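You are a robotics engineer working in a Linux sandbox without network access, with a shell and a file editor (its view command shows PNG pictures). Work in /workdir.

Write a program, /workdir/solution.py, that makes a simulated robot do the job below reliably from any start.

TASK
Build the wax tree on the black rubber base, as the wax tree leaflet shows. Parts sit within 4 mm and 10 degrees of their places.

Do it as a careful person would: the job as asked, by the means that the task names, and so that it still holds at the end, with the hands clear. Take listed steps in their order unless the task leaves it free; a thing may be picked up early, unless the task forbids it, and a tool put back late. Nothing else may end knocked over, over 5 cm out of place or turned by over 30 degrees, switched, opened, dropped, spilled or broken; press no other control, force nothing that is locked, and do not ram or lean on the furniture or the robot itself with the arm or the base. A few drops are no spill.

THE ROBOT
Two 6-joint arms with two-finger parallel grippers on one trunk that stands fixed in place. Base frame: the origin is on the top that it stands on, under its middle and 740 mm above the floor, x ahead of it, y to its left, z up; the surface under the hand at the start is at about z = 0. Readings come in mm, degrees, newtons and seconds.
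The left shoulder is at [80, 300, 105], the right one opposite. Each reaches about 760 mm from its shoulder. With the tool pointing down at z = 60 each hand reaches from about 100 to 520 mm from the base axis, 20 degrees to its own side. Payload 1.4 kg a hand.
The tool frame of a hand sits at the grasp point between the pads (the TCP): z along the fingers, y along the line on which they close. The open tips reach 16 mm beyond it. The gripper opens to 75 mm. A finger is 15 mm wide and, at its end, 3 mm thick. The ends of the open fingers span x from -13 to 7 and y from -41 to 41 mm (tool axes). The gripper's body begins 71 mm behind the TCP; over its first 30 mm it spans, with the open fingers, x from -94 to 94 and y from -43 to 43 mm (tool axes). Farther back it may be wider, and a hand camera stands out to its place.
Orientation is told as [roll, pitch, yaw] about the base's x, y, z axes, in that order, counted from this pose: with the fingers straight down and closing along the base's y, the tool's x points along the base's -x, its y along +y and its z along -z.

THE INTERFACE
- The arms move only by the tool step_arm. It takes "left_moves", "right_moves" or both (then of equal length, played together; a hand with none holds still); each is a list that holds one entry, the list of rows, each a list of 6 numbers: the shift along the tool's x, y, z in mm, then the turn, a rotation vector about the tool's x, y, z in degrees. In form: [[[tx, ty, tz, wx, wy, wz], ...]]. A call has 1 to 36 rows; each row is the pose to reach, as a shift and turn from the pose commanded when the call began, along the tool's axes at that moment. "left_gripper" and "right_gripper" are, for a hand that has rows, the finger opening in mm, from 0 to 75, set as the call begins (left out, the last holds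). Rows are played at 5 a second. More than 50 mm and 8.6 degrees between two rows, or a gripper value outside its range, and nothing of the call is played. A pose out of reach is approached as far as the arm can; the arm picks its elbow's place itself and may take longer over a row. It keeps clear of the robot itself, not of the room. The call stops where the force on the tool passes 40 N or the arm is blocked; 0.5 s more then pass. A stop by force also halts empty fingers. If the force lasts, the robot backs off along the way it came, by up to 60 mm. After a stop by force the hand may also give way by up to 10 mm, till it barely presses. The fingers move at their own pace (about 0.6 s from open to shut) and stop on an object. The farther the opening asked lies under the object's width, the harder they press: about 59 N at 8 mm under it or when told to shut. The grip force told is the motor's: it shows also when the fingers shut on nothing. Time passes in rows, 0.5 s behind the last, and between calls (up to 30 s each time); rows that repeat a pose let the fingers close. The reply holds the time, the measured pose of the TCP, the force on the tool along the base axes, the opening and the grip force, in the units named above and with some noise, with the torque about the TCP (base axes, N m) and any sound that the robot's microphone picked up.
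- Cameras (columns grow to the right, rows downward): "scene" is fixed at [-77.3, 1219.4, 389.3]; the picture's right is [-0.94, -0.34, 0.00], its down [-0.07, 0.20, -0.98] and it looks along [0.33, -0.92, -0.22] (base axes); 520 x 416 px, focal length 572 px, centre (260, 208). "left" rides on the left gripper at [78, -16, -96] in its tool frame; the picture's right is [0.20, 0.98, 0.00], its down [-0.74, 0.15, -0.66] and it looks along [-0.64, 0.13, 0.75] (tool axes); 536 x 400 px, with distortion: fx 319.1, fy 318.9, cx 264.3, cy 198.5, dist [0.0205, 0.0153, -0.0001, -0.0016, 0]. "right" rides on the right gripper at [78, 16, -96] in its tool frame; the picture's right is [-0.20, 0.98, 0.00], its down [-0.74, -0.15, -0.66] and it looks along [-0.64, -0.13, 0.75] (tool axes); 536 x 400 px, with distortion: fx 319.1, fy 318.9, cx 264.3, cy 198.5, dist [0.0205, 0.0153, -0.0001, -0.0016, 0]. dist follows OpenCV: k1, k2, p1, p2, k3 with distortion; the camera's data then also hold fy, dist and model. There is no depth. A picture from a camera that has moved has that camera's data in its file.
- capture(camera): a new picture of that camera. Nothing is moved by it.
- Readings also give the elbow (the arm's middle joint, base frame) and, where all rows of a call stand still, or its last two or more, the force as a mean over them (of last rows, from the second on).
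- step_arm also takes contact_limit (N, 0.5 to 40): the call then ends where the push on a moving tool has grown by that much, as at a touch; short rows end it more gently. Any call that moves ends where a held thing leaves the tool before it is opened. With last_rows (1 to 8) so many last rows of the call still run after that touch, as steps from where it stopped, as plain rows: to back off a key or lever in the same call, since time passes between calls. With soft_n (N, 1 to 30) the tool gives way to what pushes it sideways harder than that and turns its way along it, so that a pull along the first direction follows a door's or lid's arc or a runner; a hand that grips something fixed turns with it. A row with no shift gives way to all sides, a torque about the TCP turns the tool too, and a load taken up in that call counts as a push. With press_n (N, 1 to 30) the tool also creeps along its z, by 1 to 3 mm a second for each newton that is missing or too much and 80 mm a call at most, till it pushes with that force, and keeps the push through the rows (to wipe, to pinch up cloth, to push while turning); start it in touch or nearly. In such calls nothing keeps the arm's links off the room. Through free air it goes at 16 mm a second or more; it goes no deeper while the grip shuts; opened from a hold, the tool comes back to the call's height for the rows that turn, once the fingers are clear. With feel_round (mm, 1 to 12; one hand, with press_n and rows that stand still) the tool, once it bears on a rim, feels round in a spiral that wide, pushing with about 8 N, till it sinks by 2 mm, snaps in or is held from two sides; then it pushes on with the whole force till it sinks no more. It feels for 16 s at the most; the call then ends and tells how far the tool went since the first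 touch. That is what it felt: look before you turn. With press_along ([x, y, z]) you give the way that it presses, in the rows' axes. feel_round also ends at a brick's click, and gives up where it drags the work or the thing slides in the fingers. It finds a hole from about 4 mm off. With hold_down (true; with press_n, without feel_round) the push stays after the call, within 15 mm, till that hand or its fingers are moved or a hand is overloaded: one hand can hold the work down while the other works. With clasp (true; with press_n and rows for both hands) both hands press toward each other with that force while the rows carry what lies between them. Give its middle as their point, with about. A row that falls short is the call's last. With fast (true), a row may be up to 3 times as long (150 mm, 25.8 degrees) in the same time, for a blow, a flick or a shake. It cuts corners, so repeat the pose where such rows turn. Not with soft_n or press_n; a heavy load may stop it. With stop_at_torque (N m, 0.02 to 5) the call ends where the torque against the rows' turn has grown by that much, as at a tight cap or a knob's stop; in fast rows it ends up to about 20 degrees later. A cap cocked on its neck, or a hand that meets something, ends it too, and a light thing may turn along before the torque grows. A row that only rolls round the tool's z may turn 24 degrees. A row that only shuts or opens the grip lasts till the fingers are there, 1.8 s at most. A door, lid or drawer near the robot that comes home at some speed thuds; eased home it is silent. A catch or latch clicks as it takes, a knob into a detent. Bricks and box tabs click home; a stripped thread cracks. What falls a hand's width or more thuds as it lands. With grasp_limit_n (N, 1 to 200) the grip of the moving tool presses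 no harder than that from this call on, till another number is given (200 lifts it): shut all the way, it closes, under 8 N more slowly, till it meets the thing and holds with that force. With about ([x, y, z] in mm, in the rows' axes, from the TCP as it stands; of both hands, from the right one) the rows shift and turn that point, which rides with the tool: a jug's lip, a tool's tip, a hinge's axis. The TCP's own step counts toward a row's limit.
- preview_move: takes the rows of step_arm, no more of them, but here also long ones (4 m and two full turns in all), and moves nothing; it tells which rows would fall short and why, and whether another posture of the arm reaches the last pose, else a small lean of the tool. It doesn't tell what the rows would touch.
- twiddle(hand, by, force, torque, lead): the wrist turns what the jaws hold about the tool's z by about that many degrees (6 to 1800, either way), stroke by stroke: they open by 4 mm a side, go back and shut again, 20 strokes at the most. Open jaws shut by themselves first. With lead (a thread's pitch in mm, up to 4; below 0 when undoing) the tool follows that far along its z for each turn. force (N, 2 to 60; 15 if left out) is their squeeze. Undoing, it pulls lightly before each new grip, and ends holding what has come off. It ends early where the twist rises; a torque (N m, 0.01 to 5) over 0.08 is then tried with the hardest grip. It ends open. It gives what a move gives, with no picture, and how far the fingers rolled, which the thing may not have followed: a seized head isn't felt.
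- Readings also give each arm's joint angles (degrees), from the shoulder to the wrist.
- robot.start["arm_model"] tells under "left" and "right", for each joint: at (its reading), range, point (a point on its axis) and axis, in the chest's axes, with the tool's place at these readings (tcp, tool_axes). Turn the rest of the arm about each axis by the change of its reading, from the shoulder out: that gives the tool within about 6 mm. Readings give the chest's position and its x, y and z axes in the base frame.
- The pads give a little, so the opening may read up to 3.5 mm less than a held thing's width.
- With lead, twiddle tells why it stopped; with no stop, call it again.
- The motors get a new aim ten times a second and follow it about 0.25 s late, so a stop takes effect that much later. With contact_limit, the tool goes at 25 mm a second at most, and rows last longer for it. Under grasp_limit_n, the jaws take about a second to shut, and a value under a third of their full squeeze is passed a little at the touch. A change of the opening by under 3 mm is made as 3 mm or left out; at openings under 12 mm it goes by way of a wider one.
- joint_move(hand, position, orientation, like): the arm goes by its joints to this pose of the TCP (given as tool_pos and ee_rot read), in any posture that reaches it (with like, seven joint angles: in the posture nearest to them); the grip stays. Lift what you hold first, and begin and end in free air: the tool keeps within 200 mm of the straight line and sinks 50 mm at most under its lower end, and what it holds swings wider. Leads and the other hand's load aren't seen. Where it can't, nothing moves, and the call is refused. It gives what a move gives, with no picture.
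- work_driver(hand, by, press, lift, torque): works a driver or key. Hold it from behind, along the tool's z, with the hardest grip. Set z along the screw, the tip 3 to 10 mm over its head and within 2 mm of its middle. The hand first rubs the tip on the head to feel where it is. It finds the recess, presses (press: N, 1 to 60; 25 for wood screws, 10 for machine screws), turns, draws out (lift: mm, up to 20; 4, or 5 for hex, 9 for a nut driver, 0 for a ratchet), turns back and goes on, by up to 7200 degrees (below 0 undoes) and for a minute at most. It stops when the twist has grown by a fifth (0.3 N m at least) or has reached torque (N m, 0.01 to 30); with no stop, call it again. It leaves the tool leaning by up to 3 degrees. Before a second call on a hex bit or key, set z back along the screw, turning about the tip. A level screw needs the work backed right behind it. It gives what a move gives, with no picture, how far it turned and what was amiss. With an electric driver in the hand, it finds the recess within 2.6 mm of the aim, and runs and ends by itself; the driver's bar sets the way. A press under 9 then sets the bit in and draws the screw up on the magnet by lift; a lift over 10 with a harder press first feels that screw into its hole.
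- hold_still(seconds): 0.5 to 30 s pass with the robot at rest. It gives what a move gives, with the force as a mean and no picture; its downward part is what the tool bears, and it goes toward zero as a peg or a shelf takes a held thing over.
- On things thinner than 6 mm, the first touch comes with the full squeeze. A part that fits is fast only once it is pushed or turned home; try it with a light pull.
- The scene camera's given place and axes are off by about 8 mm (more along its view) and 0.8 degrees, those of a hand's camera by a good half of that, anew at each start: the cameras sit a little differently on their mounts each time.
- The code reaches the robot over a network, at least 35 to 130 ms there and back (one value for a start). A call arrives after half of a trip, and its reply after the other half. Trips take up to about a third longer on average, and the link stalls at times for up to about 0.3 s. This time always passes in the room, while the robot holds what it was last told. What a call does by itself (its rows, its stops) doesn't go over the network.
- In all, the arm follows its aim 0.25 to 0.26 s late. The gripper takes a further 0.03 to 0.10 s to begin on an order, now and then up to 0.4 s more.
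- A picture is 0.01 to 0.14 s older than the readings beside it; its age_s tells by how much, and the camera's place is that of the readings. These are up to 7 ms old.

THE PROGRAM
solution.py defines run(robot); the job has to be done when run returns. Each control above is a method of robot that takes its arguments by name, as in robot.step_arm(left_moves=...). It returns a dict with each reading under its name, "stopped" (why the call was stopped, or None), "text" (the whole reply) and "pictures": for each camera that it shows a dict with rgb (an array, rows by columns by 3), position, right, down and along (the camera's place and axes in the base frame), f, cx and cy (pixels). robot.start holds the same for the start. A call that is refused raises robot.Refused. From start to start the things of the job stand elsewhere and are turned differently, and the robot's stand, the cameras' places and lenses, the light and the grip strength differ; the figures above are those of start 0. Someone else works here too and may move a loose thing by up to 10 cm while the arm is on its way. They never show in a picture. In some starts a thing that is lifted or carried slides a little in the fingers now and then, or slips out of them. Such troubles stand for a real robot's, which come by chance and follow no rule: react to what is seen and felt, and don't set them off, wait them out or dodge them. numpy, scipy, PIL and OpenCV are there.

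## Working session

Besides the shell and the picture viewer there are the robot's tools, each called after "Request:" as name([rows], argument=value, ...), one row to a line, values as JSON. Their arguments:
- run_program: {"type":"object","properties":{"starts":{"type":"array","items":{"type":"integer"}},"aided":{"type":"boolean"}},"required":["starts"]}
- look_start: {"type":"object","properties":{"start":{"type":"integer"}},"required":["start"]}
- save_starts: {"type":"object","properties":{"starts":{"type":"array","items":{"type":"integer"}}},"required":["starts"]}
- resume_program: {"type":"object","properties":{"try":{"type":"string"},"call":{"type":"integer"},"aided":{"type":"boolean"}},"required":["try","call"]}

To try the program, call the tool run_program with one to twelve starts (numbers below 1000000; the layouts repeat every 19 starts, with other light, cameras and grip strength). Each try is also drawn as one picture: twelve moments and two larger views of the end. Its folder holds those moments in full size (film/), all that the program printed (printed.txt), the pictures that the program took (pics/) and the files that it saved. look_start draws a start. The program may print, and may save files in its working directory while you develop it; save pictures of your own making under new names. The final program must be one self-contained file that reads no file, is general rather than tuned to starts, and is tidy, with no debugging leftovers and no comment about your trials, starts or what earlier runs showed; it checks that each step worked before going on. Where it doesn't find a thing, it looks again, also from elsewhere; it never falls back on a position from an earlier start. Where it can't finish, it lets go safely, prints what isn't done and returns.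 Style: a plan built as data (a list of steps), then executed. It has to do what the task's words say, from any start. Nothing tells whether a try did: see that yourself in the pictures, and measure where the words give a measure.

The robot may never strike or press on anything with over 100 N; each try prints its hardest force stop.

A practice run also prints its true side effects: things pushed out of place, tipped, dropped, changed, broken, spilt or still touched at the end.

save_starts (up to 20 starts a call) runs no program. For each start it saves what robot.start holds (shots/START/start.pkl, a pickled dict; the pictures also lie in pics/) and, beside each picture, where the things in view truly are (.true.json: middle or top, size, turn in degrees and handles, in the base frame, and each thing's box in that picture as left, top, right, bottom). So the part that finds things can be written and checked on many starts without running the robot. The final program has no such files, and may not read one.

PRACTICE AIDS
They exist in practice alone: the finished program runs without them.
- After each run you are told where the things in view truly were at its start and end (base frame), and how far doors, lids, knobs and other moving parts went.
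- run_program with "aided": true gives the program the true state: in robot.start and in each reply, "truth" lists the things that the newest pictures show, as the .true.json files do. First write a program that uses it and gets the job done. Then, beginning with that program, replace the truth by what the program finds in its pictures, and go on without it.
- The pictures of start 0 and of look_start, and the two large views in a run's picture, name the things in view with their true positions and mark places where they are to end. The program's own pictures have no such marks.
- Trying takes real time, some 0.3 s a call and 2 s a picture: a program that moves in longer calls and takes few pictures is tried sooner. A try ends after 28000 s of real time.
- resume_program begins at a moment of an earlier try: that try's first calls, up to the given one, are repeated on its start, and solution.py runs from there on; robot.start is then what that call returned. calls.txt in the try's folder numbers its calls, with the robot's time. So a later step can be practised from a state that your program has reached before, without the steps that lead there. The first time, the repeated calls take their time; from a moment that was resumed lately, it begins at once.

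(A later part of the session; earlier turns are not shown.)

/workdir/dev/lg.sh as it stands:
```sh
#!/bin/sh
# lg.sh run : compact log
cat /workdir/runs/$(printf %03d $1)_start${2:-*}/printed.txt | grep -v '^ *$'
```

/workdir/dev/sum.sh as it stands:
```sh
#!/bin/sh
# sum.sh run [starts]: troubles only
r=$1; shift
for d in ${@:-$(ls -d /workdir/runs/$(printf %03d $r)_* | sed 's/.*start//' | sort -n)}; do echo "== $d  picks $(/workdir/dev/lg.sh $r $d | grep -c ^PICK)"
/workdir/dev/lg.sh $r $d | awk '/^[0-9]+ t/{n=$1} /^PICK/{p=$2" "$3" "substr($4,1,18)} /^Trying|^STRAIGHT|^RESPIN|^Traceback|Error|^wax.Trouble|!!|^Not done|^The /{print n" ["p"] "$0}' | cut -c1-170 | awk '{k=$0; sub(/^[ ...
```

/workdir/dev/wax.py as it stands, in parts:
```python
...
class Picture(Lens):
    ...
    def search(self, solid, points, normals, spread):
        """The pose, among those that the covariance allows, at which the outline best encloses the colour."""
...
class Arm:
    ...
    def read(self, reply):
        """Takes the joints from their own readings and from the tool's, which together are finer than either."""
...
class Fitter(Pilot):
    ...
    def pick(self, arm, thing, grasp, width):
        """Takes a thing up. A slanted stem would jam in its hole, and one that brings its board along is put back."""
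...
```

```bash
cd /workdir; dev/sum.sh 59 117 118 119 120 121 | grep -v -E 'joints allow|stops so far|on purpose|STRAIGHT' | sed -E 's/\[[0-9]+ (left|right) [^ ]*\]//' | cut -c1-130
```

```text
== 117  picks 30
81     !! DROP 82 button [223.84 -10.83  64.94]
201     !! moved 203 rubber sprue base [375. -38.  13.] [377. -33.  13.]
308     !! DROP 310 ring [ 357.74 -103.77  112.99]
308     !! 311 step_arm {'heard': 'thud'}
798     !! DROP 800 wheel [344.75  85.77 161.02]
798     !! 801 step_arm {'heard': 'thud'}
959     !! moved 963 narrow pattern board [261.  84.   7.] [265.  84.   7.]
1016     !! DROP 1018 drop [315.8   37.82 136.2 ]
1016     !! 1019 step_arm {'heard': 'thud'}
1030     !! SWEEP 1030 drop(309.4,38.2,3.7 y20 l91.3 e2 m0) ('inf', 'left', array([297.,  15.,  18.]), array([365.,  54.,  18.]), 
1047     !! moved 1049 rubber sprue base [377. -33.  13.] [379. -35.  13.]
1047  Trying again: the fingers did not close on the drop.
1055     !! SWEEP 1055 drop(315.8,38.9,3.7 y15 l90.9 e4 m0) (163, 'left', array([305.,  16.,  18.]), array([373.,  55.,  18.]), 45
1080     !! moved 1083 narrow pattern board [265.  84.   7.] [265.  86.   7.]
1312  Trying again: no way is seen to set the drops into the third wheel.
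   x3
1571     !! 1572 step_arm {'stopped': 'stopped in row 1 (right hand): the held thing left the tool; the commanded pose is now the 
1571  Trying again: stopped in row 1 (right hand): the held thing left the tool; the commanded pose is now the measured one.
1579     !! SWEEP 1579 star(278.7,5.4,12.2 y31 l101.3 e16 m0) (-28, 'right', array([285.,  19.,  17.]), array([285., -81.,  17.]),
1623  Trying again: the fingers did not close on the star.
1676  Not done: set the rings into the first wheel.
1676  Not done: set the drops into the third wheel.
TREE bu -0/0 | wh +1/0 | ri +4/8 -1/6 -3/8 -57/8 -4/8 | wh +3/0 | cr +1/6 +4/8 -4/8 -4/8 +4/8 | wh -1/0 | dr +0/0 -1/6 -0/6 +0/0 |
== 118  picks 38
183     !! DROP 185 ring [393.53 218.46 127.4 ]
552  Trying again: no way is seen to set the rings into the first wheel.
   x3
877     !! DROP 879 crescent [355.81 169.35 147.39]
877     !! 880 step_arm {'heard': 'thud'}
906     !! SWEEP 906 crescent(366.1,171.6,3.9 y5 l92.0 e3 m0) (-33, 'left', array([389., 148.,  17.]), array([307., 148.,  17.]), 
911     !! 914 step_arm {'heard': 'thud'}
1152     !! DROP 1154 drop [222.56 362.27  90.5 ]
1152     !! 1155 step_arm {'heard': 'thud'}
1321  Trying again: the fingers did not close on the drop.
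1355     !! 1356 step_arm {'stopped': 'stopped in row 5 (left hand): the force on the tool passed its limit at 40 N (the readings 
1355  Trying again: stopped in row 5 (left hand): the force on the tool passed its limit at 40 N (the readings are from after the 
1399  Trying again: the fingers did not close on the drop.
1431     !! 1432 step_arm {'stopped': 'stopped in row 5 (left hand): the force on the tool passed its limit at 40 N (the readings 
1431  Trying again: stopped in row 5 (left hand): the force on the tool passed its limit at 40 N (the readings are from after the 
1474  Trying again: the fingers did not close on the drop.
1518  Trying again: the fingers did not close on the drop.
1560  Trying again: the fingers did not close on the drop.
1602  Trying again: the fingers did not close on the drop.
1646  Trying again: the fingers did not close on the drop.
1688  Trying again: the fingers did not close on the drop.
1733  Trying again: the fingers did not close on the drop.
1762     !! SWEEP 1762 drop(134.7,305.3,1.8 y131 l84.2 e3 m0) (169, 'left', array([159., 337.,  17.]), array([179., 262.,  17.]), 
1773  RESPIN 1775 crescent [ 6.11 -9.23 19.26]
1947  Trying again: the fingers did not close on the drop.
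2014     !! SWEEP 2014 drop(138.0,280.5,3.8 y-50 l90.4 e4 m0) (24, 'left', array([162., 273.,  18.]), array([184., 355.,  18.]), 4
2014     !! 2016 ["left hand out of reach, approached as far as the arm can: row 14 (row 14: the arm would meet the robot's body; 
2014  Trying again: the left arm does not reach its goal.
2014     !! 2018 ["left hand out of reach, approached as far as the arm can: row 6 (row 6: the arm would meet the robot's body; sh
2052     !! SWEEP 2052 drop(138.0,280.5,3.8 y-50 l90.3 e4 m0) (25, 'left', array([168., 278.,  18.]), array([168., 357.,  18.]), 4
2057     !! 2059 ['left hand out of reach, approached as far as the arm can: row 9 (row 9: joint 4 at its end (1 is at the shoulde
2057  Trying again: the left arm does not reach its goal.
2057     !! 2061 ['left hand out of reach, approached as far as the arm can: row 5 (row 5: joint 4 at its end (1 is at the shoulde
2110  Trying again: the fingers did not close on the drop.
2170     !! SWEEP 2170 drop(138.0,280.5,3.6 y-50 l90.2 e5 m0) (148, 'left', array([168., 278.,  18.]), array([168., 357.,  18.]), 
2175     !! 2177 ['left hand out of reach, approached as far as the arm can: row 10 (row 10: joint 4 at its end (1 is at the shoul
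2175  Trying again: the left arm does not reach its goal.
2175     !! 2179 ['left hand out of reach, approached as far as the arm can: row 6 (row 6: joint 4 at its end (1 is at the shoulde
2215     !! SWEEP 2215 drop(140.2,272.6,3.7 y-52 l90.0 e5 m0) (-4, 'left', array([168., 309.,  19.]), array([168., 232.,  19.]), 3
2215     !! 2217 ['left hand out of reach, approached as far as the arm can: row 12 (row 12: joint 4 at its end (1 is at the shoul
2215  Trying again: the left arm does not reach its goal.
2276     !! SWEEP 2276 drop(140.3,272.5,3.7 y-52 l89.8 e6 m0) (27, 'left', array([170., 267.,  17.]), array([170., 346.,  17.]), 4
2321     !! SWEEP 2321 drop(139.6,275.4,4.1 y128 l91.0 e3 m0) (14, 'left', array([169., 310.,  17.]), array([169., 232.,  17.]), 4
2321     !! 2326 ['left hand out of reach, approached as far as the arm can: row 5 (row 5: joint 4 at its end (1 is at the shoulde
2321  Trying again: the left arm does not reach its goal.
2321     !! 2328 ['left hand out of reach, approached as far as the arm can: row 10 (row 10: joint 4 at its end (1 is at the shoul
2363     !! SWEEP 2363 drop(139.6,275.5,4.0 y128 l90.7 e3 m0) (27, 'left', array([169., 270.,  17.]), array([169., 349.,  17.]), 4
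2407     !! SWEEP 2407 drop(141.0,279.6,-1.6 y128 l78.5 e2 m0) (-5, 'left', array([169., 316.,  19.]), array([169., 238.,  19.]), 
2542  Not done: set the rings into the first wheel.
2542  Not done: set the crescents into the second wheel.
2542  Not done: set the third wheel on the second.
2542  Not done: set the drops into the third wheel.
2542  Not done: set the star on top.
TREE bu -0/1 | wh +2/1 | ri -6/7 -3/8 +3/7 +5/8 | wh -18/1 | cr +10/1 +0/2 +13/9 +17/0 -14/1
== 119  picks 31
70     !! DROP 71 button [256.08 -76.39  74.16]
216     !! DROP 218 ring [ 333.98 -183.33   81.59]
270  Trying again: the fingers did not close on the ring.
357     !! DROP 359 ring [ 293.99 -159.37  108.  ]
357     !! 360 step_arm {'heard': 'thud'}
367     !! SWEEP 367 ring(365.8,-84.7,2.3 y-78 l88.2 e2 m0) (-26, 'right', array([375., -83.,  17.]), array([ 280., -108.,   17.])
447     !! 449 step_arm {'stopped': 'stopped in row 12 (right hand): the held thing left the tool; the commanded pose is now the m
447  Trying again: stopped in row 12 (right hand): the held thing left the tool; the commanded pose is now the measured one.
481  Trying again: the right arm has no free way.
522  Trying again: the fingers did not close on the ring.
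872     !! DROP 874 crescent [349.18 -65.45 129.3 ]
872     !! 875 step_arm {'heard': 'thud'}
931  Trying again: no way is seen to set the crescents into the second wheel.
   x3
1416  Not done: set the crescents into the second wheel.
TREE bu +0/0 | wh -2/0 | ri -3/0 -1/1 -1/0 +1/7 +2/0 | wh -1/0 | cr +2/0 -2/0 +1/0 +0/7 | wh +0/0 | dr +3/4 +1/0 +3/1 -0/7 -0/0 | 
== 120  picks 35
63     !! DROP 67 button [264.39 560.3   69.22]
133     !! DROP 134 wheel [295.45 393.15  79.05]
595     !! DROP 597 crescent [260.63 113.04 103.44]
607     !! SWEEP 607 crescent(244.9,139.8,30.7 y119 l179.2 e2 m0) (-34, 'left', array([260., 133.,  18.]), array([182., 154.,  18.
905     !! 906 ['left hand out of reach, approached as far as the arm can: row 5 (row 5: joint 6 at its end (1 is at the shoulder)
905  Trying again: the left arm does not reach its goal.
955     !! DROP 957 drop [362.06 300.45 155.2 ]
955     !! 958 step_arm {'heard': 'thud'}
968     !! SWEEP 968 drop(369.3,308.5,3.7 y68 l91.9 e2 m0) (-18, 'left', array([412., 293.,  17.]), array([341., 335.,  17.]), 20)
1152  Trying again: the drop is not where it should be.
1163  Trying again: the drop is not where it should be.
   x2
1277  Trying again: the fingers did not close on the star.
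1353  Not done: set the crescents into the second wheel.
TREE bu +0/0 | wh -2/0 | ri +3/5 +1/1 +3/6 -4/1 -3/1 | wh +1/0 | cr -1/0 +2/0 -1/1 +1/1 -23/7 | wh +1/0 | dr -0/1 -3/7 +0/0 +6/0 +
== 121  picks 48
298     !! DROP 301 ring [274.76  36.25 130.63]
431  Trying again: the wheel is not where it should be.
534     !! DROP 537 crescent [272.56  -2.54 116.47]
534     !! 538 step_arm {'heard': 'thud'}
682     !! DROP 684 crescent [272.32 -23.8  113.03]
682     !! 685 step_arm {'heard': 'thud'}
814  RESPIN 817 crescent [-14.47  -2.08 -14.65]
1176     !! DROP 1178 drop [314.79 122.89 179.68]
1176     !! 1179 step_arm {'heard': 'thud'}
1436  Trying again: the drop is not where it should be.
1444     !! SWEEP 1444 drop(180.3,-451.2,0.4 y-25 l86.1 e10 m0) (-34, 'right', array([ 188., -456.,   17.]), array([ 109., -502., 
1475  Trying again: the drop is not where it should be.
1498  Trying again: the fingers did not close on the drop.
1531  Trying again: the right arm fell short.
1671  Not done: set the rings into the first wheel.
TREE bu -0/0 | wh +0/0 | ri -1/0 +11/8 +5/8 +2/1 -4/8 | wh -0/0 | cr -2/0 -0/0 +4/8 +4/8 +1/0 | wh +0/0 | dr -1/8 +2/0 -4/7 -1/0 -
```

```bash
cd /workdir; cat src/f_arm.py; cat dev/part.sh
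```

```text
# ---------------------------------------------------------------- moving an arm

class Arm:
    KICK = np.array([2, 1.45, 1.4, 1.35, 1.5, 1.35])  # a jerk of one row stirs a joint at this many times its friction
    YIELD = np.array([0.45, 0.65, 0.65, 0.45, 0.4, 0.4])  # and the joint follows this share of the rest
    FINEST = np.array([0.08, 0.2, 0.2, 0.06, 0.06, 0.06])  # give or take this much

    def __init__(self, robot, side, belief):
        self.robot, self.side, self.stand = robot, side, shift(FEET[side])
        data = robot.start['pictures'][side]
        eye = shift(data['position'])
        eye[:3, :3] = Rotation.from_matrix(np.c_[data['right'], data['down'], data['along']]).as_matrix()
        self.foot = Frame(belief, None, self.stand, variance([2, 2, 3, 0.7, 0.9, 0.01]))
        self.tool = Tool(belief, self.foot)
        self.camera = Frame(belief, self.tool, inv(self.told(robot.start)) @ eye, variance([3, 3, 5, 0.4, 0.4, 0.4]))
        self.lens = Lens(data)
        self.kicks, self.drags, self.strays = np.array([self.KICK, self.KICK]), np.ones((2, 6)), np.zeros(6)
        self.mate, self.held, self.deliveries, self.finger_fits, self.trail = None, None, 0, 0, []
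        self.aim = inverse(inv(self.stand) @ self.told(robot.start))
        self.read(robot.start)

    def told(self, reply):
        pose = shift(reply[f'{self.side}_tool_pos'])
        pose[:3, :3] = Rotation.from_euler('xyz', reply[f'{self.side}_ee_rot'], degrees=True).as_matrix()
        return pose @ FINGERS_DOWN

    def read(self, reply):
        """Takes the joints from their own readings and from the tool's, which together are finer than either."""
        self.angles, self.opening = list(reply[f'{self.side}_joint angles']), reply[f'{self.side}_opening']
        self.force = np.array(reply[f'{self.side}_contact_force'])
        mirror = 1 if self.side == 'right' else -1
        rough = (np.delete(self.angles, 2) - [0, 0, 0, 0, 90, 0]) * [mirror, 1, 1, 1, -mirror, mirror]
        weights = np.repeat([0.3, 0.75], 3)
        miss = six_of(inv(self.stand @ forward(rough)[0]) @ self.told(reply)) * weights
        rates = jacobian(rough) * weights[:, None]
        self.joints = rough + np.linalg.solve(rates.T @ rates + np.eye(6), rates.T @ miss)
        self.tool.follow(self.joints, self.aim)

    def solve(self, poses):
        """The readings at which the tool truly has these poses."""
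        return inverse(inv(self.foot.place()) @ poses) - self.tool.offset()

    def poses(self, joints):
        return self.foot.place() @ forward(joints + self.tool.offset())[0]

    def rates(self, point):
        """How a point of the tool moves and turns, along the table's axes, for a degree of each joint."""
        frame = self.tool.place() @ shift(point)
        return adjoint(shift(-frame[:3, 3]) @ self.tool.place()) @ jacobian(self.joints + self.tool.offset())

    def solids(self):
        tool = self.tool.place()
        fingers = [Solid('black', shape, tool @ shift(side * self.opening / 2 * Y)) for side, shape in FINGERS.items()]
        return fingers + [Solid('black', PALM, tool)]

    def settle(self):
        """Sets the aim to where the arm is, so that rows count from a known pose."""
        pose = self.stand @ forward(self.joints)[0]
        angles = Rotation.from_matrix((pose @ FINGERS_DOWN)[:3, :3]).as_euler('xyz', degrees=True)
        with suppress(self.robot.Refused):
            reply = self.robot.joint_move(hand=self.side, position=pose[:3, 3].tolist(), orientation=angles.tolist(), like=self.angles)
            self.aim = self.joints
            self.read(reply)

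    def play(self, rows, opening=None, **options):
        """Plays rows of joint angles, with more rows between those that lie too far apart."""
        rows = np.vstack([self.aim, *rows])
        poses = forward(rows)[0]
        steps = six_of(inv(poses[:-1]) @ poses[1:])
        parts = 1 + np.maximum(norm(steps[:, :3], axis=1) / 47, norm(steps[:, 3:], axis=1) / 8.2).astype(int)
        rows = np.vstack([np.linspace(a, b, n + 1)[1:] for a, b, n in zip(rows, rows[1:], parts)])
        if opening is not None:
            options[f'{self.side}_gripper'] = float(min(opening, 75))
        for chunk in np.array_split(rows, -(-len(rows) // 36)):
            moves = six_of(inv(forward(self.aim)[0]) @ forward(chunk)[0])
            reply = self.robot.step_arm(**{f'{self.side}_moves': [moves.tolist()]}, **options)
            self.aim = chunk[-1]
            self.read(reply)
            if reply['stopped'] or 'out of reach' in reply['text']:
                for arm in (self, self.mate) if reply['stopped'] else [self]:  # a stop ends the commands of both arms
                    arm.aim = arm.joints
                    arm.settle()
                raise Trouble(reply['stopped'] or f'the {self.side} arm does not reach its goal')

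    def grip(self, opening, **options):
        self.play([self.aim] * 2, opening, **options)

    def lead(self, joints, way):
        """How far the aim has to be ahead of joints that are to move in a way."""
        back, forth = friction(joints) * self.drags
        return np.where(way > 0, forth, -back) * (way != 0)

    def course(self, goal, pace, straight):
        """The rows that lead to a posture, on the shortest way for the joints or for the tool."""
        way = goal - self.joints
        poses = forward(np.linspace(self.joints, goal, 9))[0]
        steps = 8 * six_of(inv(poses[:-1]) @ poses[1:])
        count = 2 + int(max(norm(steps[:, :3], axis=1).max() / 26, norm(steps[:, 3:], axis=1).max() / 5) / pace)
        halfway = inverse(poses[0] @ motion(six_of(inv(poses[0]) @ poses[-1]) / 2))
        bow = 4 * (halfway - self.joints - way / 2) * straight
        shares = (1 - np.cos(np.linspace(0, np.pi, count + 1)[1:, None])) / 2
        slopes = way + (1 - 2 * shares) * bow
        return self.joints + shares * (way + (1 - shares) * bow) + self.lead(goal, slopes * (np.abs(slopes) > 0.3))

    def glide(self, goal, opening=None, pace=1.0, straight=False):
        """Goes to a posture, and learns from where the joints stop how much they drag."""
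        rows = self.course(goal, pace, straight)
        self.play([rows, rows[-1], goal], opening)
        self.strays[:] = 0
        short, lead = goal - self.joints, rows[-1] - goal
        if norm(jacobian(goal) @ short / np.repeat([25, 4], 3)) > 1:
            self.settle()
            raise Trouble(f'the {self.side} arm fell short')
        lesson = np.clip(short * lead / (lead ** 2 + 0.01), -0.4, 0.4)
        self.drags = np.clip(self.drags + 0.2 * lesson * [lead < 0, lead > 0], 0.5, 2)

    def lift(self, height):
        self.glide(raised(self.joints, height), pace=0.4, straight=True)

    def press(self, goal, point, force):
        """Goes to a posture nearby and bears down at a point of the tool. Then it lets up and stays where it is."""
        lead = -force * self.rates(point)[2] / (1000 * RAD * STIFFNESS)
        rows = self.course(goal, 0.15, False)
        self.play([rows, rows[-1] + lead / 2] + [rows[-1] + lead] * 2)
        self.play([self.joints])

    def sink(self, point, depth):
        """Lowers a point of the tool by the shoulder alone, on a known arc, while friction locks the other joints."""
        self.nudge(-SHOULDER * depth / self.rates(point)[2, 1])

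    def nudge(self, change):
        """Turns joints by a little. Small turns are made as jerks, whose size is learnt from how far the joints follow."""
        start, sign, size = self.joints, np.sign(change), np.abs(change)
        jerked, which = size < 0.6, ((sign > 0).astype(int), np.arange(6))
        lag, lead = friction(start)[which], self.lead(start, change * ~jerked)
        first = np.where(jerked, sign * (self.kicks[which] * lag + size / self.YIELD), lead + 0.7 * change)
        self.play([start + row for row in [first] + [lead + change] * (0 if jerked.all() else 3) + [change]])
        followed = (self.joints - start) * sign
        lesson = np.clip(0.4 * (size - followed) / self.YIELD, -0.3, 0.3) / lag + 0.08 * (followed < 0.04)
        self.kicks[which] = np.clip(self.kicks[which] + lesson * jerked * (size > 0), 0.6, 2.8)
        self.strays += 0.5 * (np.abs(followed - size) - self.strays) * jerked * (size > 0)

    def strictness(self, point, tolerance):
        """Like `rates`, in tolerances; a shift sideways counts as it will be when the shoulder has made up the height."""
        rates = self.rates(point)
        slant = rates[:, 1] / rates[2, 1] * [1, 1, 0, 1, 1, 1]
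        return (rates - np.outer(slant, rates[2])) / np.array(tolerance)[:, None]

    def mend(self, goal, rates):
        """Nudges the arm toward a posture by those few joints that promise the most, and rather not by those that have
        strayed lately. Tells whether any nudge promised a gain."""
        error = rates @ (goal - self.joints)
        chosen = grid(*[(0, 1)] * 6)
        changes = chosen * (np.linalg.pinv(rates * chosen[:, None]) @ error)
        scatter = chosen * np.clip(0.06 + 0.35 * np.abs(changes), self.FINEST, 0.25) * norm(rates, axis=0)
        left = ((error - changes @ rates.T) ** 2).sum(1)
        costs = left + left ** 2 / 8 + (scatter ** 2).sum(1)
        gainful, wary = costs < costs[0], chosen @ (np.maximum(self.strays - 0.2, 0) * norm(rates, axis=0)) ** 2
        if not gainful.any():
            return False
        change = changes[gainful][(costs + wary)[gainful].argmin()]
        if leeway(self.joints + change) < 0:
            raise Trouble(f'the {self.side} arm does not reach that far')
        self.nudge(change / max(1, np.abs(change).max() / 4))
        return True
#!/bin/sh
# part.sh run start from to [width]
/workdir/dev/lg.sh $1 $2 | awk -v a=$3 -v b=$4 '/^[0-9]+ t/{n=$1} /^CHECKPOINT/{n=$2} n>=a&&n<=b' | cut -c1-${5:-170}
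```

```bash
cd /workdir/dev; cat > t15.py <<'EOF'
import glob,re
import numpy as np
for f in sorted(glob.glob('/workdir/runs/0[3-5]*/printed.txt')):
    L=open(f).read().splitlines();base=None;pick=None
    for i,l in enumerate(L):
        m=re.search(r"NEW.*base\(([-\d.]+),([-\d.]+)",l)
        if m: base=np.array(m.groups(),float)
        if l.startswith('PICK'): pick=(i,l)
        if l.startswith('   !!') and "'stopped'" in l and 'left the tool' in l and pick:
            seg=L[pick[0]:i]
            if any('DROP' in s for s in seg): continue
            g=[s for s in L[i:i+4] if 'glide' in s or 'nudge' in s or 'SINK' in s]
            p=re.findall(r'\[([^\]]*)\]',g[0])[2].split() if g and 'glide' in g[0] else None
            q=np.array(re.search(r'\(([-\d.]+),([-\d.]+)',pick[1]).groups(),float)
            n=sum('glide' in s for s in seg[max([k for k,s in enumerate(seg) if 'grip (0,)' in s],default=0):])
            if p and base is not None:
                p=np.array(p,float);print(f.split('/')[3],l.split()[1],pick[1].split()[3].split('(')[0],'w',pick[1].split()[-3][:4],'glides',n,re.search(r'row \d+',l).group(),'from pick %.0f  from base %.0f  z %.0f'%(np.linalg.norm(p[:2]-q),np.linalg.norm(p[:2]-base),p[2]))
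            else: print(f.split('/')[3],l.split()[1],'other',g[:1] and g[0][:30])
EOF
python3 t15.py
```

```text
030_start46 334 ring w 38.2 glides 1 row 5 from pick 81  from base 87  z 136
030_start46 1038 drop w 6 glides 4 row 5 from pick 26  from base 168  z 114
041_start56 569 crescent w 6 glides 1 row 8 from pick 41  from base 110  z 119
041_start62 109 wheel w 19 glides 0 row 8 from pick 7  from base 352  z 95
041_start62 250 ring w 6 glides 1 row 4 from pick 27  from base 199  z 106
041_start62 1825 crescent w 23 glides 4 row 5 from pick 27  from base 199  z 37
041_start63 316 ring w 6 glides 0 row 7 from pick 6  from base 216  z 95
041_start64 865 drop w 6 glides 1 row 7 from pick 35  from base 115  z 140
041_start64 1186 drop w 17.8 glides 3 row 8 from pick 24  from base 325  z 23
041_start64 1259 drop w 17 glides 1 row 4 from pick 11  from base 310  z 82
041_start66 478 wheel w 19 glides 0 row 6 from pick 5  from base 241  z 93
041_start66 1123 star w 7 glides 0 row 7 from pick 5  from base 264  z 89
044_start62 871 drop w 6 glides 0 row 9 from pick 7  from base 161  z 89
044_start69 474 ring w 6 glides 0 row 8 from pick 4  from base 255  z 95
044_start72 1069 other []
047_start81 540 crescent w 6 glides 0 row 9 from pick 4  from base 170  z 89
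047_start81 564 crescent w 23.0 glides 0 row 7 from pick 25  from base 110  z 75
047_start82 314 ring w 6 glides 0 row 9 from pick 5  from base 216  z 97
047_start94 397 crescent w 6 glides 0 row 7 from pick 6  from base 199  z 87
047_start95 364 wheel w 19 glides 0 row 8 from pick 5  from base 296  z 96
051_start103 792 wheel w 30.4 glides 0 row 3 from pick 21  from base 196  z 64
051_start106 875 wheel w 59.3 glides 1 row 7 from pick 153  from base 336  z 73
051_start106 924 wheel w 19 glides 1 row 10 from pick 28  from base 264  z 93
051_start107 829 wheel w 19.0 glides 0 row 8 from pick 27  from base 154  z 78
059_start111 621 crescent w 6 glides 0 row 9 from pick 1  from base 125  z 91
059_start111 1711 star w 7 glides 2 row 5 from pick 374  from base 152  z 130
059_start117 1572 other []
059_start119 449 ring w 6 glides 1 row 12 from pick 166  from base 56  z 125
```

```bash
cd /workdir/dev; sh part.sh 59 116 700 712 150; echo; sh part.sh 59 116 868 900 130 | grep -v -E 'error|nudge|in seat'; echo; sh part.sh 59 116 990 1026 150 | grep -v -E 'error|nudge|in seat'; grep TREE ../runs/059_start116/printed.txt | sed -n 8,22p
```

```text
700 t1027.0 look l wh0.86/43/0 wh0.93/119/0 wh0.96/46/1 ba1.00/33/0 st0.86/42/3 cr1.00/44/3 cr0.80/35/2 ri0.98/55/2 ri1.00/38/4 0.82/57/0 NEW ['cresce
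      glide left [-29. -17. 119.  83.   0.   0.] err [-0.18 -0.21 -0.02  0.22  0.07 -0.29] [166. 232. 129.] F [-0.4  0.9 -0.7]
702 t1030.9 look l wh0.93/96/1 wh1.00/24/1 ba0.96/26/1 cr0.97/33/2 ri0.89/56/2 cr1.00/35/1 ri0.91/23/5 cr0.92/48/4
CHECKPOINT 702
TREE bu -0/0 | wh +1/0 | ri +1/0 +2/0 +0/7 -3/7 -0/0 | wh +1/0 | cr -0/1 +1/0 -1/0
   !! SWEEP 702 crescent(320.4,221.3,2.5 y-84 l87.8 e2 m0) (-17, 'left', array([280., 217.,  17.]), array([357., 237.,  17.]), 10) 2.0 s
      glide left [-21. -10. 111.  69.  -3.  -4.] err [ 0.11 -0.04  0.01 -0.    0.    0.03] [257. 207. 134.] F [ 0.4 -0.8 -0.2]
      glide left [-12.   2. 117.  59.  -8. -10.] err [-0.11  0.03 -0.04  0.21  0.21  0.05] [278. 217.  66.] F [0.  0.6 0. ]
705 t1044.1 look l wh0.96/109/0 wh0.84/50/1 ba0.94/36/1 cr1.00/56/1 cr0.95/59/3 ri0.96/47/2
      glide left [-12.   6. 125.  47.  -8. -10.] err [-0.03  0.28 -0.32  0.65  0.04  0.19] [279. 217.  17.] F [ 0.7 -0.5  2. ]
707 t1047.0 look l wh1.00/60/2 cr0.95/24/3 cr1.00/48/3
   !! 708 step_arm {'stopped': 'stopped in row 9 (left hand): the force on the tool passed its limit at 71 N (the readings are from after the stop); t
   !! 708 ["left joints allow a turn about the tool's z of: [130.0, -110.0]", 'stops so far: 1, the hardest at 71 N', 'stopped in row 9 (left hand): t
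   !! 709 joint_move {'stops so far': '1, the hardest at 71 N'}
   !! 710 joint_move {'stops so far': '1, the hardest at 71 N'}
      glide left [ -6.  21. 106.  52.  -8.  -4.] err [-1.74 -5.62  6.09 -0.72 -1.05 -1.82] [331. 227.  23.] F [ 0.2 -0.1  1.4]
Trying again: stopped in row 9 (left hand): the force on the tool passed its limit at 71 N (the readings are from after the stop); the commanded pose 
   !! 711 step_arm {'stops so far': '1, the hardest at 71 N'}
   !! 711 ["left joints allow a turn about the tool's z of: [130.0, -110.0]", 'stops so far: 1, the hardest at 71 N']
      glide left [ -8.  12. 105.  61.  -9.  -6.] err [ 0.05  0.19 -0.11 -0.17 -0.01  0.02] [332. 227.  67.] F [1.1 0.3 0. ]
   !! 712 joint_move {'stops so far': '1, the hardest at 71 N'}

868 t1249.6 look r cr*0.93/15/1 cr0.81/16/3
869 t1249.6 look l wh0.95/146/6 wh0.81/53/2 wh0.96/56/0 cr*0.97/73/1 ri0.96/81/3 cr1.00/52/9 ri0.94/32/4 cr0.96/57/5 ri1.00/58/3 r
870 t1249.6 look r cr*0.93/15/1 cr0.87/15/3
   !! 871 step_arm {'stops so far': '1, the hardest at 71 N'}
872 t1251.6 look l wh0.97/145/5 wh0.83/53/4 wh0.91/56/1 cr*0.97/73/0 ri0.95/82/4 cr0.94/53/10 ri0.89/37/2 cr0.98/55/5 ri1.00/56/2 
873 t1251.6 look r cr*0.93/15/0 cr0.87/15/3
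   !! 874 step_arm {'stops so far': '1, the hardest at 71 N'}
      SINK 7.3 [-0.01  1.66  0.02  0.04 -0.02  0.01] F [-0.5  0.6  0.2]
875 t1253.7 look l wh0.90/141/3 wh0.88/89/2 wh0.90/79/2 cr*1.00/60/1 ri0.92/98/9 cr0.92/50/17 ri0.94/49/3 1.00/67/204 ri1.00/67/12
876 t1253.7 look r cr*0.82/11/0
   !! 877 step_arm {'stops so far': '1, the hardest at 71 N'}
878 t1255.8 look l wh0.95/148/2 wh0.74/50/2 wh0.98/53/0 cr*0.99/69/1 0.97/86/54 ri0.97/86/14 cr1.00/51/10 ri0.97/35/6 0.89/81/47 c
879 t1255.8 look r cr*0.93/15/2 ri0.97/33/7 cr0.82/17/4
Trying again: the crescent does not find its seat.
   !! 880 step_arm {'stops so far': '1, the hardest at 71 N'}
      grip (0,) 20.5 26.1
   !! 881 step_arm {'stops so far': '1, the hardest at 71 N'}
      glide left [-22.   1. 103.  79.  64. -95.] err [-0.04  0.02  0.12 -0.28 -0.01  0.16] [353. 316. 174.] F [ 0.5  0.7 -0.4]
   !! 882 joint_move {'stops so far': '1, the hardest at 71 N'}
883 t1260.4 look l wh0.99/107/5 cr*1.00/81/1~5 cr1.00/46/8 cr0.94/52/12 cr0.68/38/10
   !! 884 joint_move {'stops so far': '1, the hardest at 71 N'}
885 t1261.4 look r cr*1.00/24/2 cr0.89/18/5
CHECKPOINT 885
TREE bu -0/1 | wh -0/1 | ri +1/5 +2/4 -0/7 -4/7 -0/0 | wh -1/1 | cr +2/6 +4/2 -4/6
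   !! 886 step_arm {'stops so far': '1, the hardest at 71 N'}
      glide right [ 54. -28. 110.  84.   0.  -0.] err [ 0.16 -0.13 -0.12  0.03 -0.04 -0.47] [ 142. -186.  186.] F [ 1.3 -0.9 -0.2]
   !! 887 step_arm {'stops so far': '1, the hardest at 71 N'}
      glide right [  0. -44. 110.  84.  -1.   1.] err [-0.22 -0.01 -0.11  0.05 -0.09  0.02] [ 171. -306.  218.] F [ 1.1 -1.2  0.7]
   !! 888 step_arm {'stops so far': '1, the hardest at 71 N'}
      glide right [ -0. -28. 110.  84.   0.   0.] err [ 0.19  0.   -0.03 -0.03 -0.19  0.19] [ 199. -303.  187.] F [0.  1.1 0.4]
   !! 889 step_arm {'stops so far': '1, the hardest at 71 N'}
      glide left [-23.   1. 105.  77.  65. -93.] err [ 0.07  0.24 -0.19  0.22  0.01 -0.18] [353. 317. 170.] F [ 0.9 -1.3  1.2]
890 t1272.4 look l wh0.98/111/6 cr*1.00/81/1 cr1.00/44/5 cr0.87/55/5 cr0.70/44/7
   !! 891 step_arm {'stops so far': '1, the hardest at 71 N'}
      glide right [ -0. -44. 110.  84.  -1.   2.] err [-0.09  0.06 -0.05 -0.1   0.19 -0.13] [ 172. -305.  219.] F [ 0.4 -1.2  0.4]
   !! 892 step_arm {'stops so far': '1, the hardest at 71 N'}
      glide right [ 54. -28. 110.  84.   0.  -0.] err [-0.12  0.1  -0.12 -0.1   0.08 -0.01] [ 143. -185.  186.] F [ 0.8 -0.4  0.4]
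   !! 893 step_arm {'stops so far': '1, the hardest at 71 N'}
      glide right [69. -2. 87. 40.  0.  1.] err [ 0.12 -0.07 -0.08  0.11 -0.02  0.49] [202.  92. 269.] F [0.1 0.  0.2]
   !! 894 step_arm {'stops so far': '1, the hardest at 71 N'}
   !! 894 ['right hand out of reach, approached as far as the arm can: row 6 (row 6: the arm would meet the other arm; short by 22
   !! 895 joint_move {'stops so far': '1, the hardest at 71 N'}
      glide right [ 38.  39.  34.  61.  46. -46.] err [ 13.19 -17.7   23.57  -9.   -19.97  20.96] [319. 119. 274.] F [0.3 0.5 1.1]
Trying again: the right arm does not reach its goal.
   !! 896 step_arm {'stops so far': '1, the hardest at 71 N'}
      grip (0,) 20.5 26.5
   !! 897 joint_move {'stops so far': '1, the hardest at 71 N'}
898 t1287.6 look l wh0.97/111/5 cr*1.00/80/1~5 cr1.00/44/6 cr0.96/56/3 cr0.71/45/7
   !! 899 joint_move {'stops so far': '1, the hardest at 71 N'}
900 t1288.7 look r wh0.93/47/2 cr*0.64/22/11 cr0.84/31/4 cr0.81/17/3
CHECKPOINT 900
TREE bu +0/1 | wh -0/1 | ri +1/5 +2/4 -0/7 -4/7 -0/0 | wh -1/1 | cr +2/6 +4/2 -4/6
   !! 901 step_arm {'stops so far': '1, the hardest at 71 N'}
      glide right [70. -2. 87. 40.  0.  1.] err [ 0.04  0.72 -0.32  0.18  0.32 -0.49] [202.  94. 266.] F [0.4 1.1 0.5]
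   !! 902 step_arm {'stops so far': '1, the hardest at 71 N'}
      glide right [ 52. -28. 110.  84.   0.   0.] err [-0.11 -0.07  0.02 -0.02 -0.03 -0.5 ] [ 146. -191.  186.] F [-0.1  0.3  0.1]
   !! 903 step_arm {'stops so far': '1, the hardest at 71 N'}
      glide right [ -0. -44. 110.  84.  -1.   2.] err [ 0.11 -0.14  0.02 -0.1  -0.01 -0.12] [ 171. -305.  219.] F [ 0.  -1.1 -0.5]
   !! 904 step_arm {'stops so far': '1, the hardest at 71 N'}
      glide right [ -0. -28. 110.  84.   0.   0.] err [ 0.1   0.04  0.02 -0.08  0.1   0.  ] [ 199. -302.  186.] F [ 0.1  1.2 -0.1]
   !! 905 step_arm {'stops so far': '1, the hardest at 71 N'}
      glide left [-21.  -1. 105.  75.  62. -89.] err [-0.07 -0.45 -0.3  -0.16 -0.18  0.22] [353. 317. 174.] F [-0.4  0.7  0.1]

991 t1416.4 look l wh0.92/183/0 wh0.96/91/1 0.94/108/941 0.94/108/91 cr0.94/108/29 cr0.98/60/4 ri0.85/110/20 cr0.92/66/1 ri0.98/56/4 ri1.00/58/9 cr1.0
   !! 992 step_arm {'stops so far': '1, the hardest at 71 N'}
      glide left [ 15. -13. 110.  48.   4.   2.] err [-0.02 -0.08  0.23  0.06  0.01 -0.07] [354. 389. 164.] F [ 1.  -0.5 -0.8]
993 t1419.0 look l wh0.95/130/0 cr0.98/62/2 cr1.00/58/3 cr0.97/60/2 cr1.00/57/3 ri0.94/16/2 cr0.97/39/3 ri0.93/15/15 le1.00/45/1 dr0.96/27/1 dr0.88/26
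STRAIGHTENED 993 crescent [ 0.53 -0.33  0.15  0.34]
CHECKPOINT 993
TREE bu -0/0 | wh -2/0 | ri +0/6 +3/0 +0/8 -4/8 +2/6 | wh -1/0 | cr -2/0 +2/6 -2/0 +0/0 +3/6
CHECKPOINT 993
TREE bu -0/0 | wh -2/0 | ri +0/6 +3/0 +0/8 -4/8 +2/6 | wh -1/0 | cr -2/0 +2/6 -2/0 +0/0 +3/6
choose cost 62 relay 4.7 s
PICK 993 left wheel(307.7,336.9,35.2 y172 l123.5 e11 m0) width 58.60605857456869 tilt -88
   !! 994 step_arm {'stops so far': '1, the hardest at 71 N'}
      glide right [ 64. -28. 110.  84.   0.  -0.] err [-0.32  0.07  0.18 -0.06  0.22 -0.66] [ 120. -174.  184.] F [-0.5  0.1 -0.8]
   !! 995 step_arm {'stops so far': '1, the hardest at 71 N'}
      glide right [ -0. -43. 110.  84.  -1.   1.] err [-0.29 -0.1   0.18 -0.09 -0.17 -0.09] [ 171. -306.  216.] F [ 0.4 -2.2 -1.1]
   !! 996 step_arm {'stops so far': '1, the hardest at 71 N'}
      glide right [ -0. -28. 110.  84.   0.   0.] err [ 0.17  0.04  0.32 -0.09 -0.13  0.22] [ 198. -303.  185.] F [-0.8  0.3 -0.5]
   !! 997 step_arm {'stops so far': '1, the hardest at 71 N'}
      glide left [ 15. -28. 111.  48.   4.   2.] err [-0.29  0.1  -0.28  0.13  0.4  -0.04] [330. 382. 238.] F [ 0.8 -0.3  0. ]
   !! 998 step_arm {'stops so far': '1, the hardest at 71 N'}
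      glide left [ 27. -28. 138.  44. -29.  50.] err [ 0.14 -0.19 -0.16 -0.26 -0.02 -0.13] [281. 353.  90.] F [ 0.3 -0.4  0.6]
999 t1440.6 look l wh0.81/163/2 wh0.96/71/4 ba0.98/58/1 wh0.89/88/2 cr0.98/48/3 ri0.81/70/16 ri0.97/32/4 cr1.00/45/2 ri0.96/50/1 cr0.94/18/2 ri0.86/29
   !! 1000 step_arm {'stops so far': '1, the hardest at 71 N'}
      glide left [ 27. -26. 144.  36. -30.  50.] err [0.29 0.07 0.02 0.27 0.16 0.01] [278. 352.  54.] F [0.9 0.3 0.5]
1001 t1442.7 look l wh0.92/219/3 ba0.98/64/0 wh0.89/44/4 wh0.97/32/1 ri0.97/64/12 cr1.00/15/3 ri0.88/57/4 cr0.97/36/1 cr1.00/27/2
   !! 1002 step_arm {'stops so far': '1, the hardest at 71 N'}
      glide left [ 27. -23. 150.  28. -30.  50.] err [ 0.13  0.09 -0.02  0.32  0.13 -0.01] [278. 351.  25.] F [-0.3  0.5  1. ]
1003 t1444.6 look l wh0.93/223/2 ba0.92/62/1 ri0.97/62/6 ri0.88/32/3 ri1.00/16/3
   !! 1004 step_arm {'stops so far': '1, the hardest at 71 N'}
1005 t1446.4 look l wh0.91/226/5 ba0.95/63/1 ri0.97/58/8 ri0.96/28/1 ri1.00/15/2
   !! 1006 step_arm {'stops so far': '1, the hardest at 71 N'}
      grip (0,) 17.9 26.7
1007 t1449.9 look l whMISS ba0.76/70/3
Trying again: the wheel is not where it should be.
   !! 1008 step_arm {'stops so far': '1, the hardest at 71 N'}
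      grip (0,) 17.9 27.2
   !! 1009 step_arm {'stops so far': '1, the hardest at 71 N'}
      glide left [ 27. -26. 141.  40. -29.  50.] err [ 0.   -0.49  0.45  0.13  0.1  -0.19] [277. 350.  66.] F [ 0.3  0.3 -0.7]
   !! 1010 joint_move {'stops so far': '1, the hardest at 71 N'}
1011 t1454.3 look l ba0.91/107/0 wh0.79/48/3 1.00/37/391 1.00/37/31 ri1.00/37/12 ri0.90/42/10 ri0.94/36/2 dr1.00/24/4
   !! 1012 joint_move {'stops so far': '1, the hardest at 71 N'}
1013 t1455.7 look r 
CHECKPOINT 1013
TREE bu +0/0 | wh -2/0 | ri -3/4 +3/0 +0/8 -4/8 +2/6 | wh -1/0 | cr -2/0 +2/6 -2/0 +0/0 +3/7
   !! 1014 step_arm {'stops so far': '1, the hardest at 71 N'}
      glide left [ 56. -21. 131.  55. -26.  53.] err [-0.09  0.2  -0.26  0.05  0.31  0.22] [212. 448.  88.] F [ 0.3 -0.1 -0.5]
   !! 1015 step_arm {'stops so far': '1, the hardest at 71 N'}
      glide left [ 85. -13. 131.  56. -36.  83.] err [ 0.01  0.02 -0.11 -0.17  0.34 -0.17] [143. 515.  68.] F [0.2 0.2 0.7]
1016 t1461.9 look l ba1.00/66/1 wh0.83/76/8 0.88/51/125 wh0.88/51/5 dr1.00/17/3 riMISS 0.92/26/122 0.92/26/38 cr0.92/26/14 1.00/24/78 ri1.00/24/9 cr0.
   !! 1017 step_arm {'stops so far': '1, the hardest at 71 N'}
      glide left [ 85. -10. 138.  45. -36.  83.] err [-0.05 -0.11  0.13  0.04  0.15  0.12] [145. 512.  24.] F [ 0.1 -0.8  0.6]
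   !! 1018 step_arm {'stops so far': '1, the hardest at 71 N'}
      grip (np.float64(20.900000000000002),) 20.8 0.0
   !! 1019 step_arm {'stops so far': '1, the hardest at 71 N'}
      grip (np.float64(29.6),) 29.8 0.2
   !! 1020 step_arm {'stops so far': '1, the hardest at 71 N'}
      glide left [ 85. -14. 129.  59. -36.  83.] err [-0.08 -0.08 -0.   -0.04  0.01 -0.3 ] [144. 513.  79.] F [0.8 0.6 0.1]
1021 t1469.3 look l ba1.00/66/1 wh0.93/56/3 wh0.91/55/3 dr1.00/14/1 cr1.00/25/2 ri1.00/17/1 cr0.82/17/6 ri0.87/31/3 cr0.85/26/1 riMISS 0.93/228/31 wh0
   !! 1022 step_arm {'stops so far': '1, the hardest at 71 N'}
      glide left [ 61.  -6. 106.  68. -14.  41.] err [-0.   -0.13 -0.07  0.01 -0.11  0.28] [194. 517. 138.] F [-0.7  0.4  0.3]
   !! 1023 step_arm {'stops so far': '1, the hardest at 71 N'}
      glide left [38.  8. 96. 81.  2. 20.] err [-0.2  -0.38  0.32 -0.22 -0.13  0.08] [244. 462. 127.] F [-0.9  0.3 -0.5]
RESPIN 1024 ring [ -8.69  -2.48 -82.76]
1024 t1475.2 look l wh0.97/134/3 wh0.97/34/3 wh0.97/71/5 ba0.98/50/1 cr1.00/36/5 dr1.00/27/1 ri1.00/18/8 dr1.00/25/0 ri0.93/16/3 dr1.00/26/1 dr1.00/25
CHECKPOINT 1024
TREE bu -0/1 | wh +1/1 | ri -86/6 +3/0 +0/8 -4/8 +4/0 | wh -1/0 | cr -2/0 +2/6 -2/0 +0/0 +3/6
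choose cost 30  0.1 s
PICK 1024 left wheel(188.5,519.6,32.0 y-136 l120.2 e15 m0) width 19 tilt 86
   !! 1025 step_arm {'stops so far': '1, the hardest at 71 N'}
      glide left [ 68.  -5. 109.  77. -14. -35.] err [-0.08  0.21 -0.01 -0.05  0.05 -0.23] [202. 470. 140.] F [0.8 0.8 0.3]
   !! 1026 step_arm {'stops so far': '1, the hardest at 71 N'}
      glide left [ 98. -16. 138.  55. -31. -91.] err [-0.11  0.2  -0.08 -0.1   0.12 -0.38] [154. 514.  87.] F [-0.9  0.6  0.3]
TREE bu +0/0 | wh -1/0
TREE bu +0/0 | wh +2/0 | ri +3/1
TREE bu -0/0 | wh +3/0 | ri +0/7 +2/1
TREE bu -0/0 | wh +3/0 | ri +1/7 +2/1 +0/1
TREE bu +0/0 | wh +2/0 | ri +1/7 +2/0 -3/6 -0/0
TREE bu +0/0 | wh -3/0 | ri +1/7 +2/0 -2/7 -0/0
TREE bu -0/0 | wh -1/0 | ri -0/0 +2/0 +0/6 -3/7 -0/0
TREE bu -0/0 | wh -1/0 | ri -0/0 +2/0 +0/6 -3/7 -0/0
TREE bu -0/0 | wh +0/0 | ri +1/1 +2/0 +0/7 -3/7 -0/0 | wh +1/0
TREE bu -0/0 | wh +0/0 | ri +1/1 +2/0 +0/7 -3/7 -0/0 | wh +1/0
TREE bu +0/0 | wh -0/0 | ri +1/0 +2/0 +0/7 -3/7 -0/0 | wh +1/0 | cr -0/4
TREE bu +0/0 | wh -1/0 | ri +1/0 +2/0 +0/7 -3/7 -0/0 | wh +1/0 | cr -0/1 +2/1
TREE bu -0/0 | wh +1/0 | ri +1/0 +2/0 +0/7 -3/7 -0/0 | wh +1/0 | cr +0/1 +1/0 -1/1
TREE bu -0/0 | wh +1/0 | ri +1/0 +2/0 +0/7 -3/7 -0/0 | wh +1/0 | cr -0/1 +1/0 -1/0
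TREE bu +0/0 | wh +1/0 | ri +1/0 +2/0 +0/7 -3/7 -0/0 | wh +1/0 | cr -0/1 +1/0 -1/0
```

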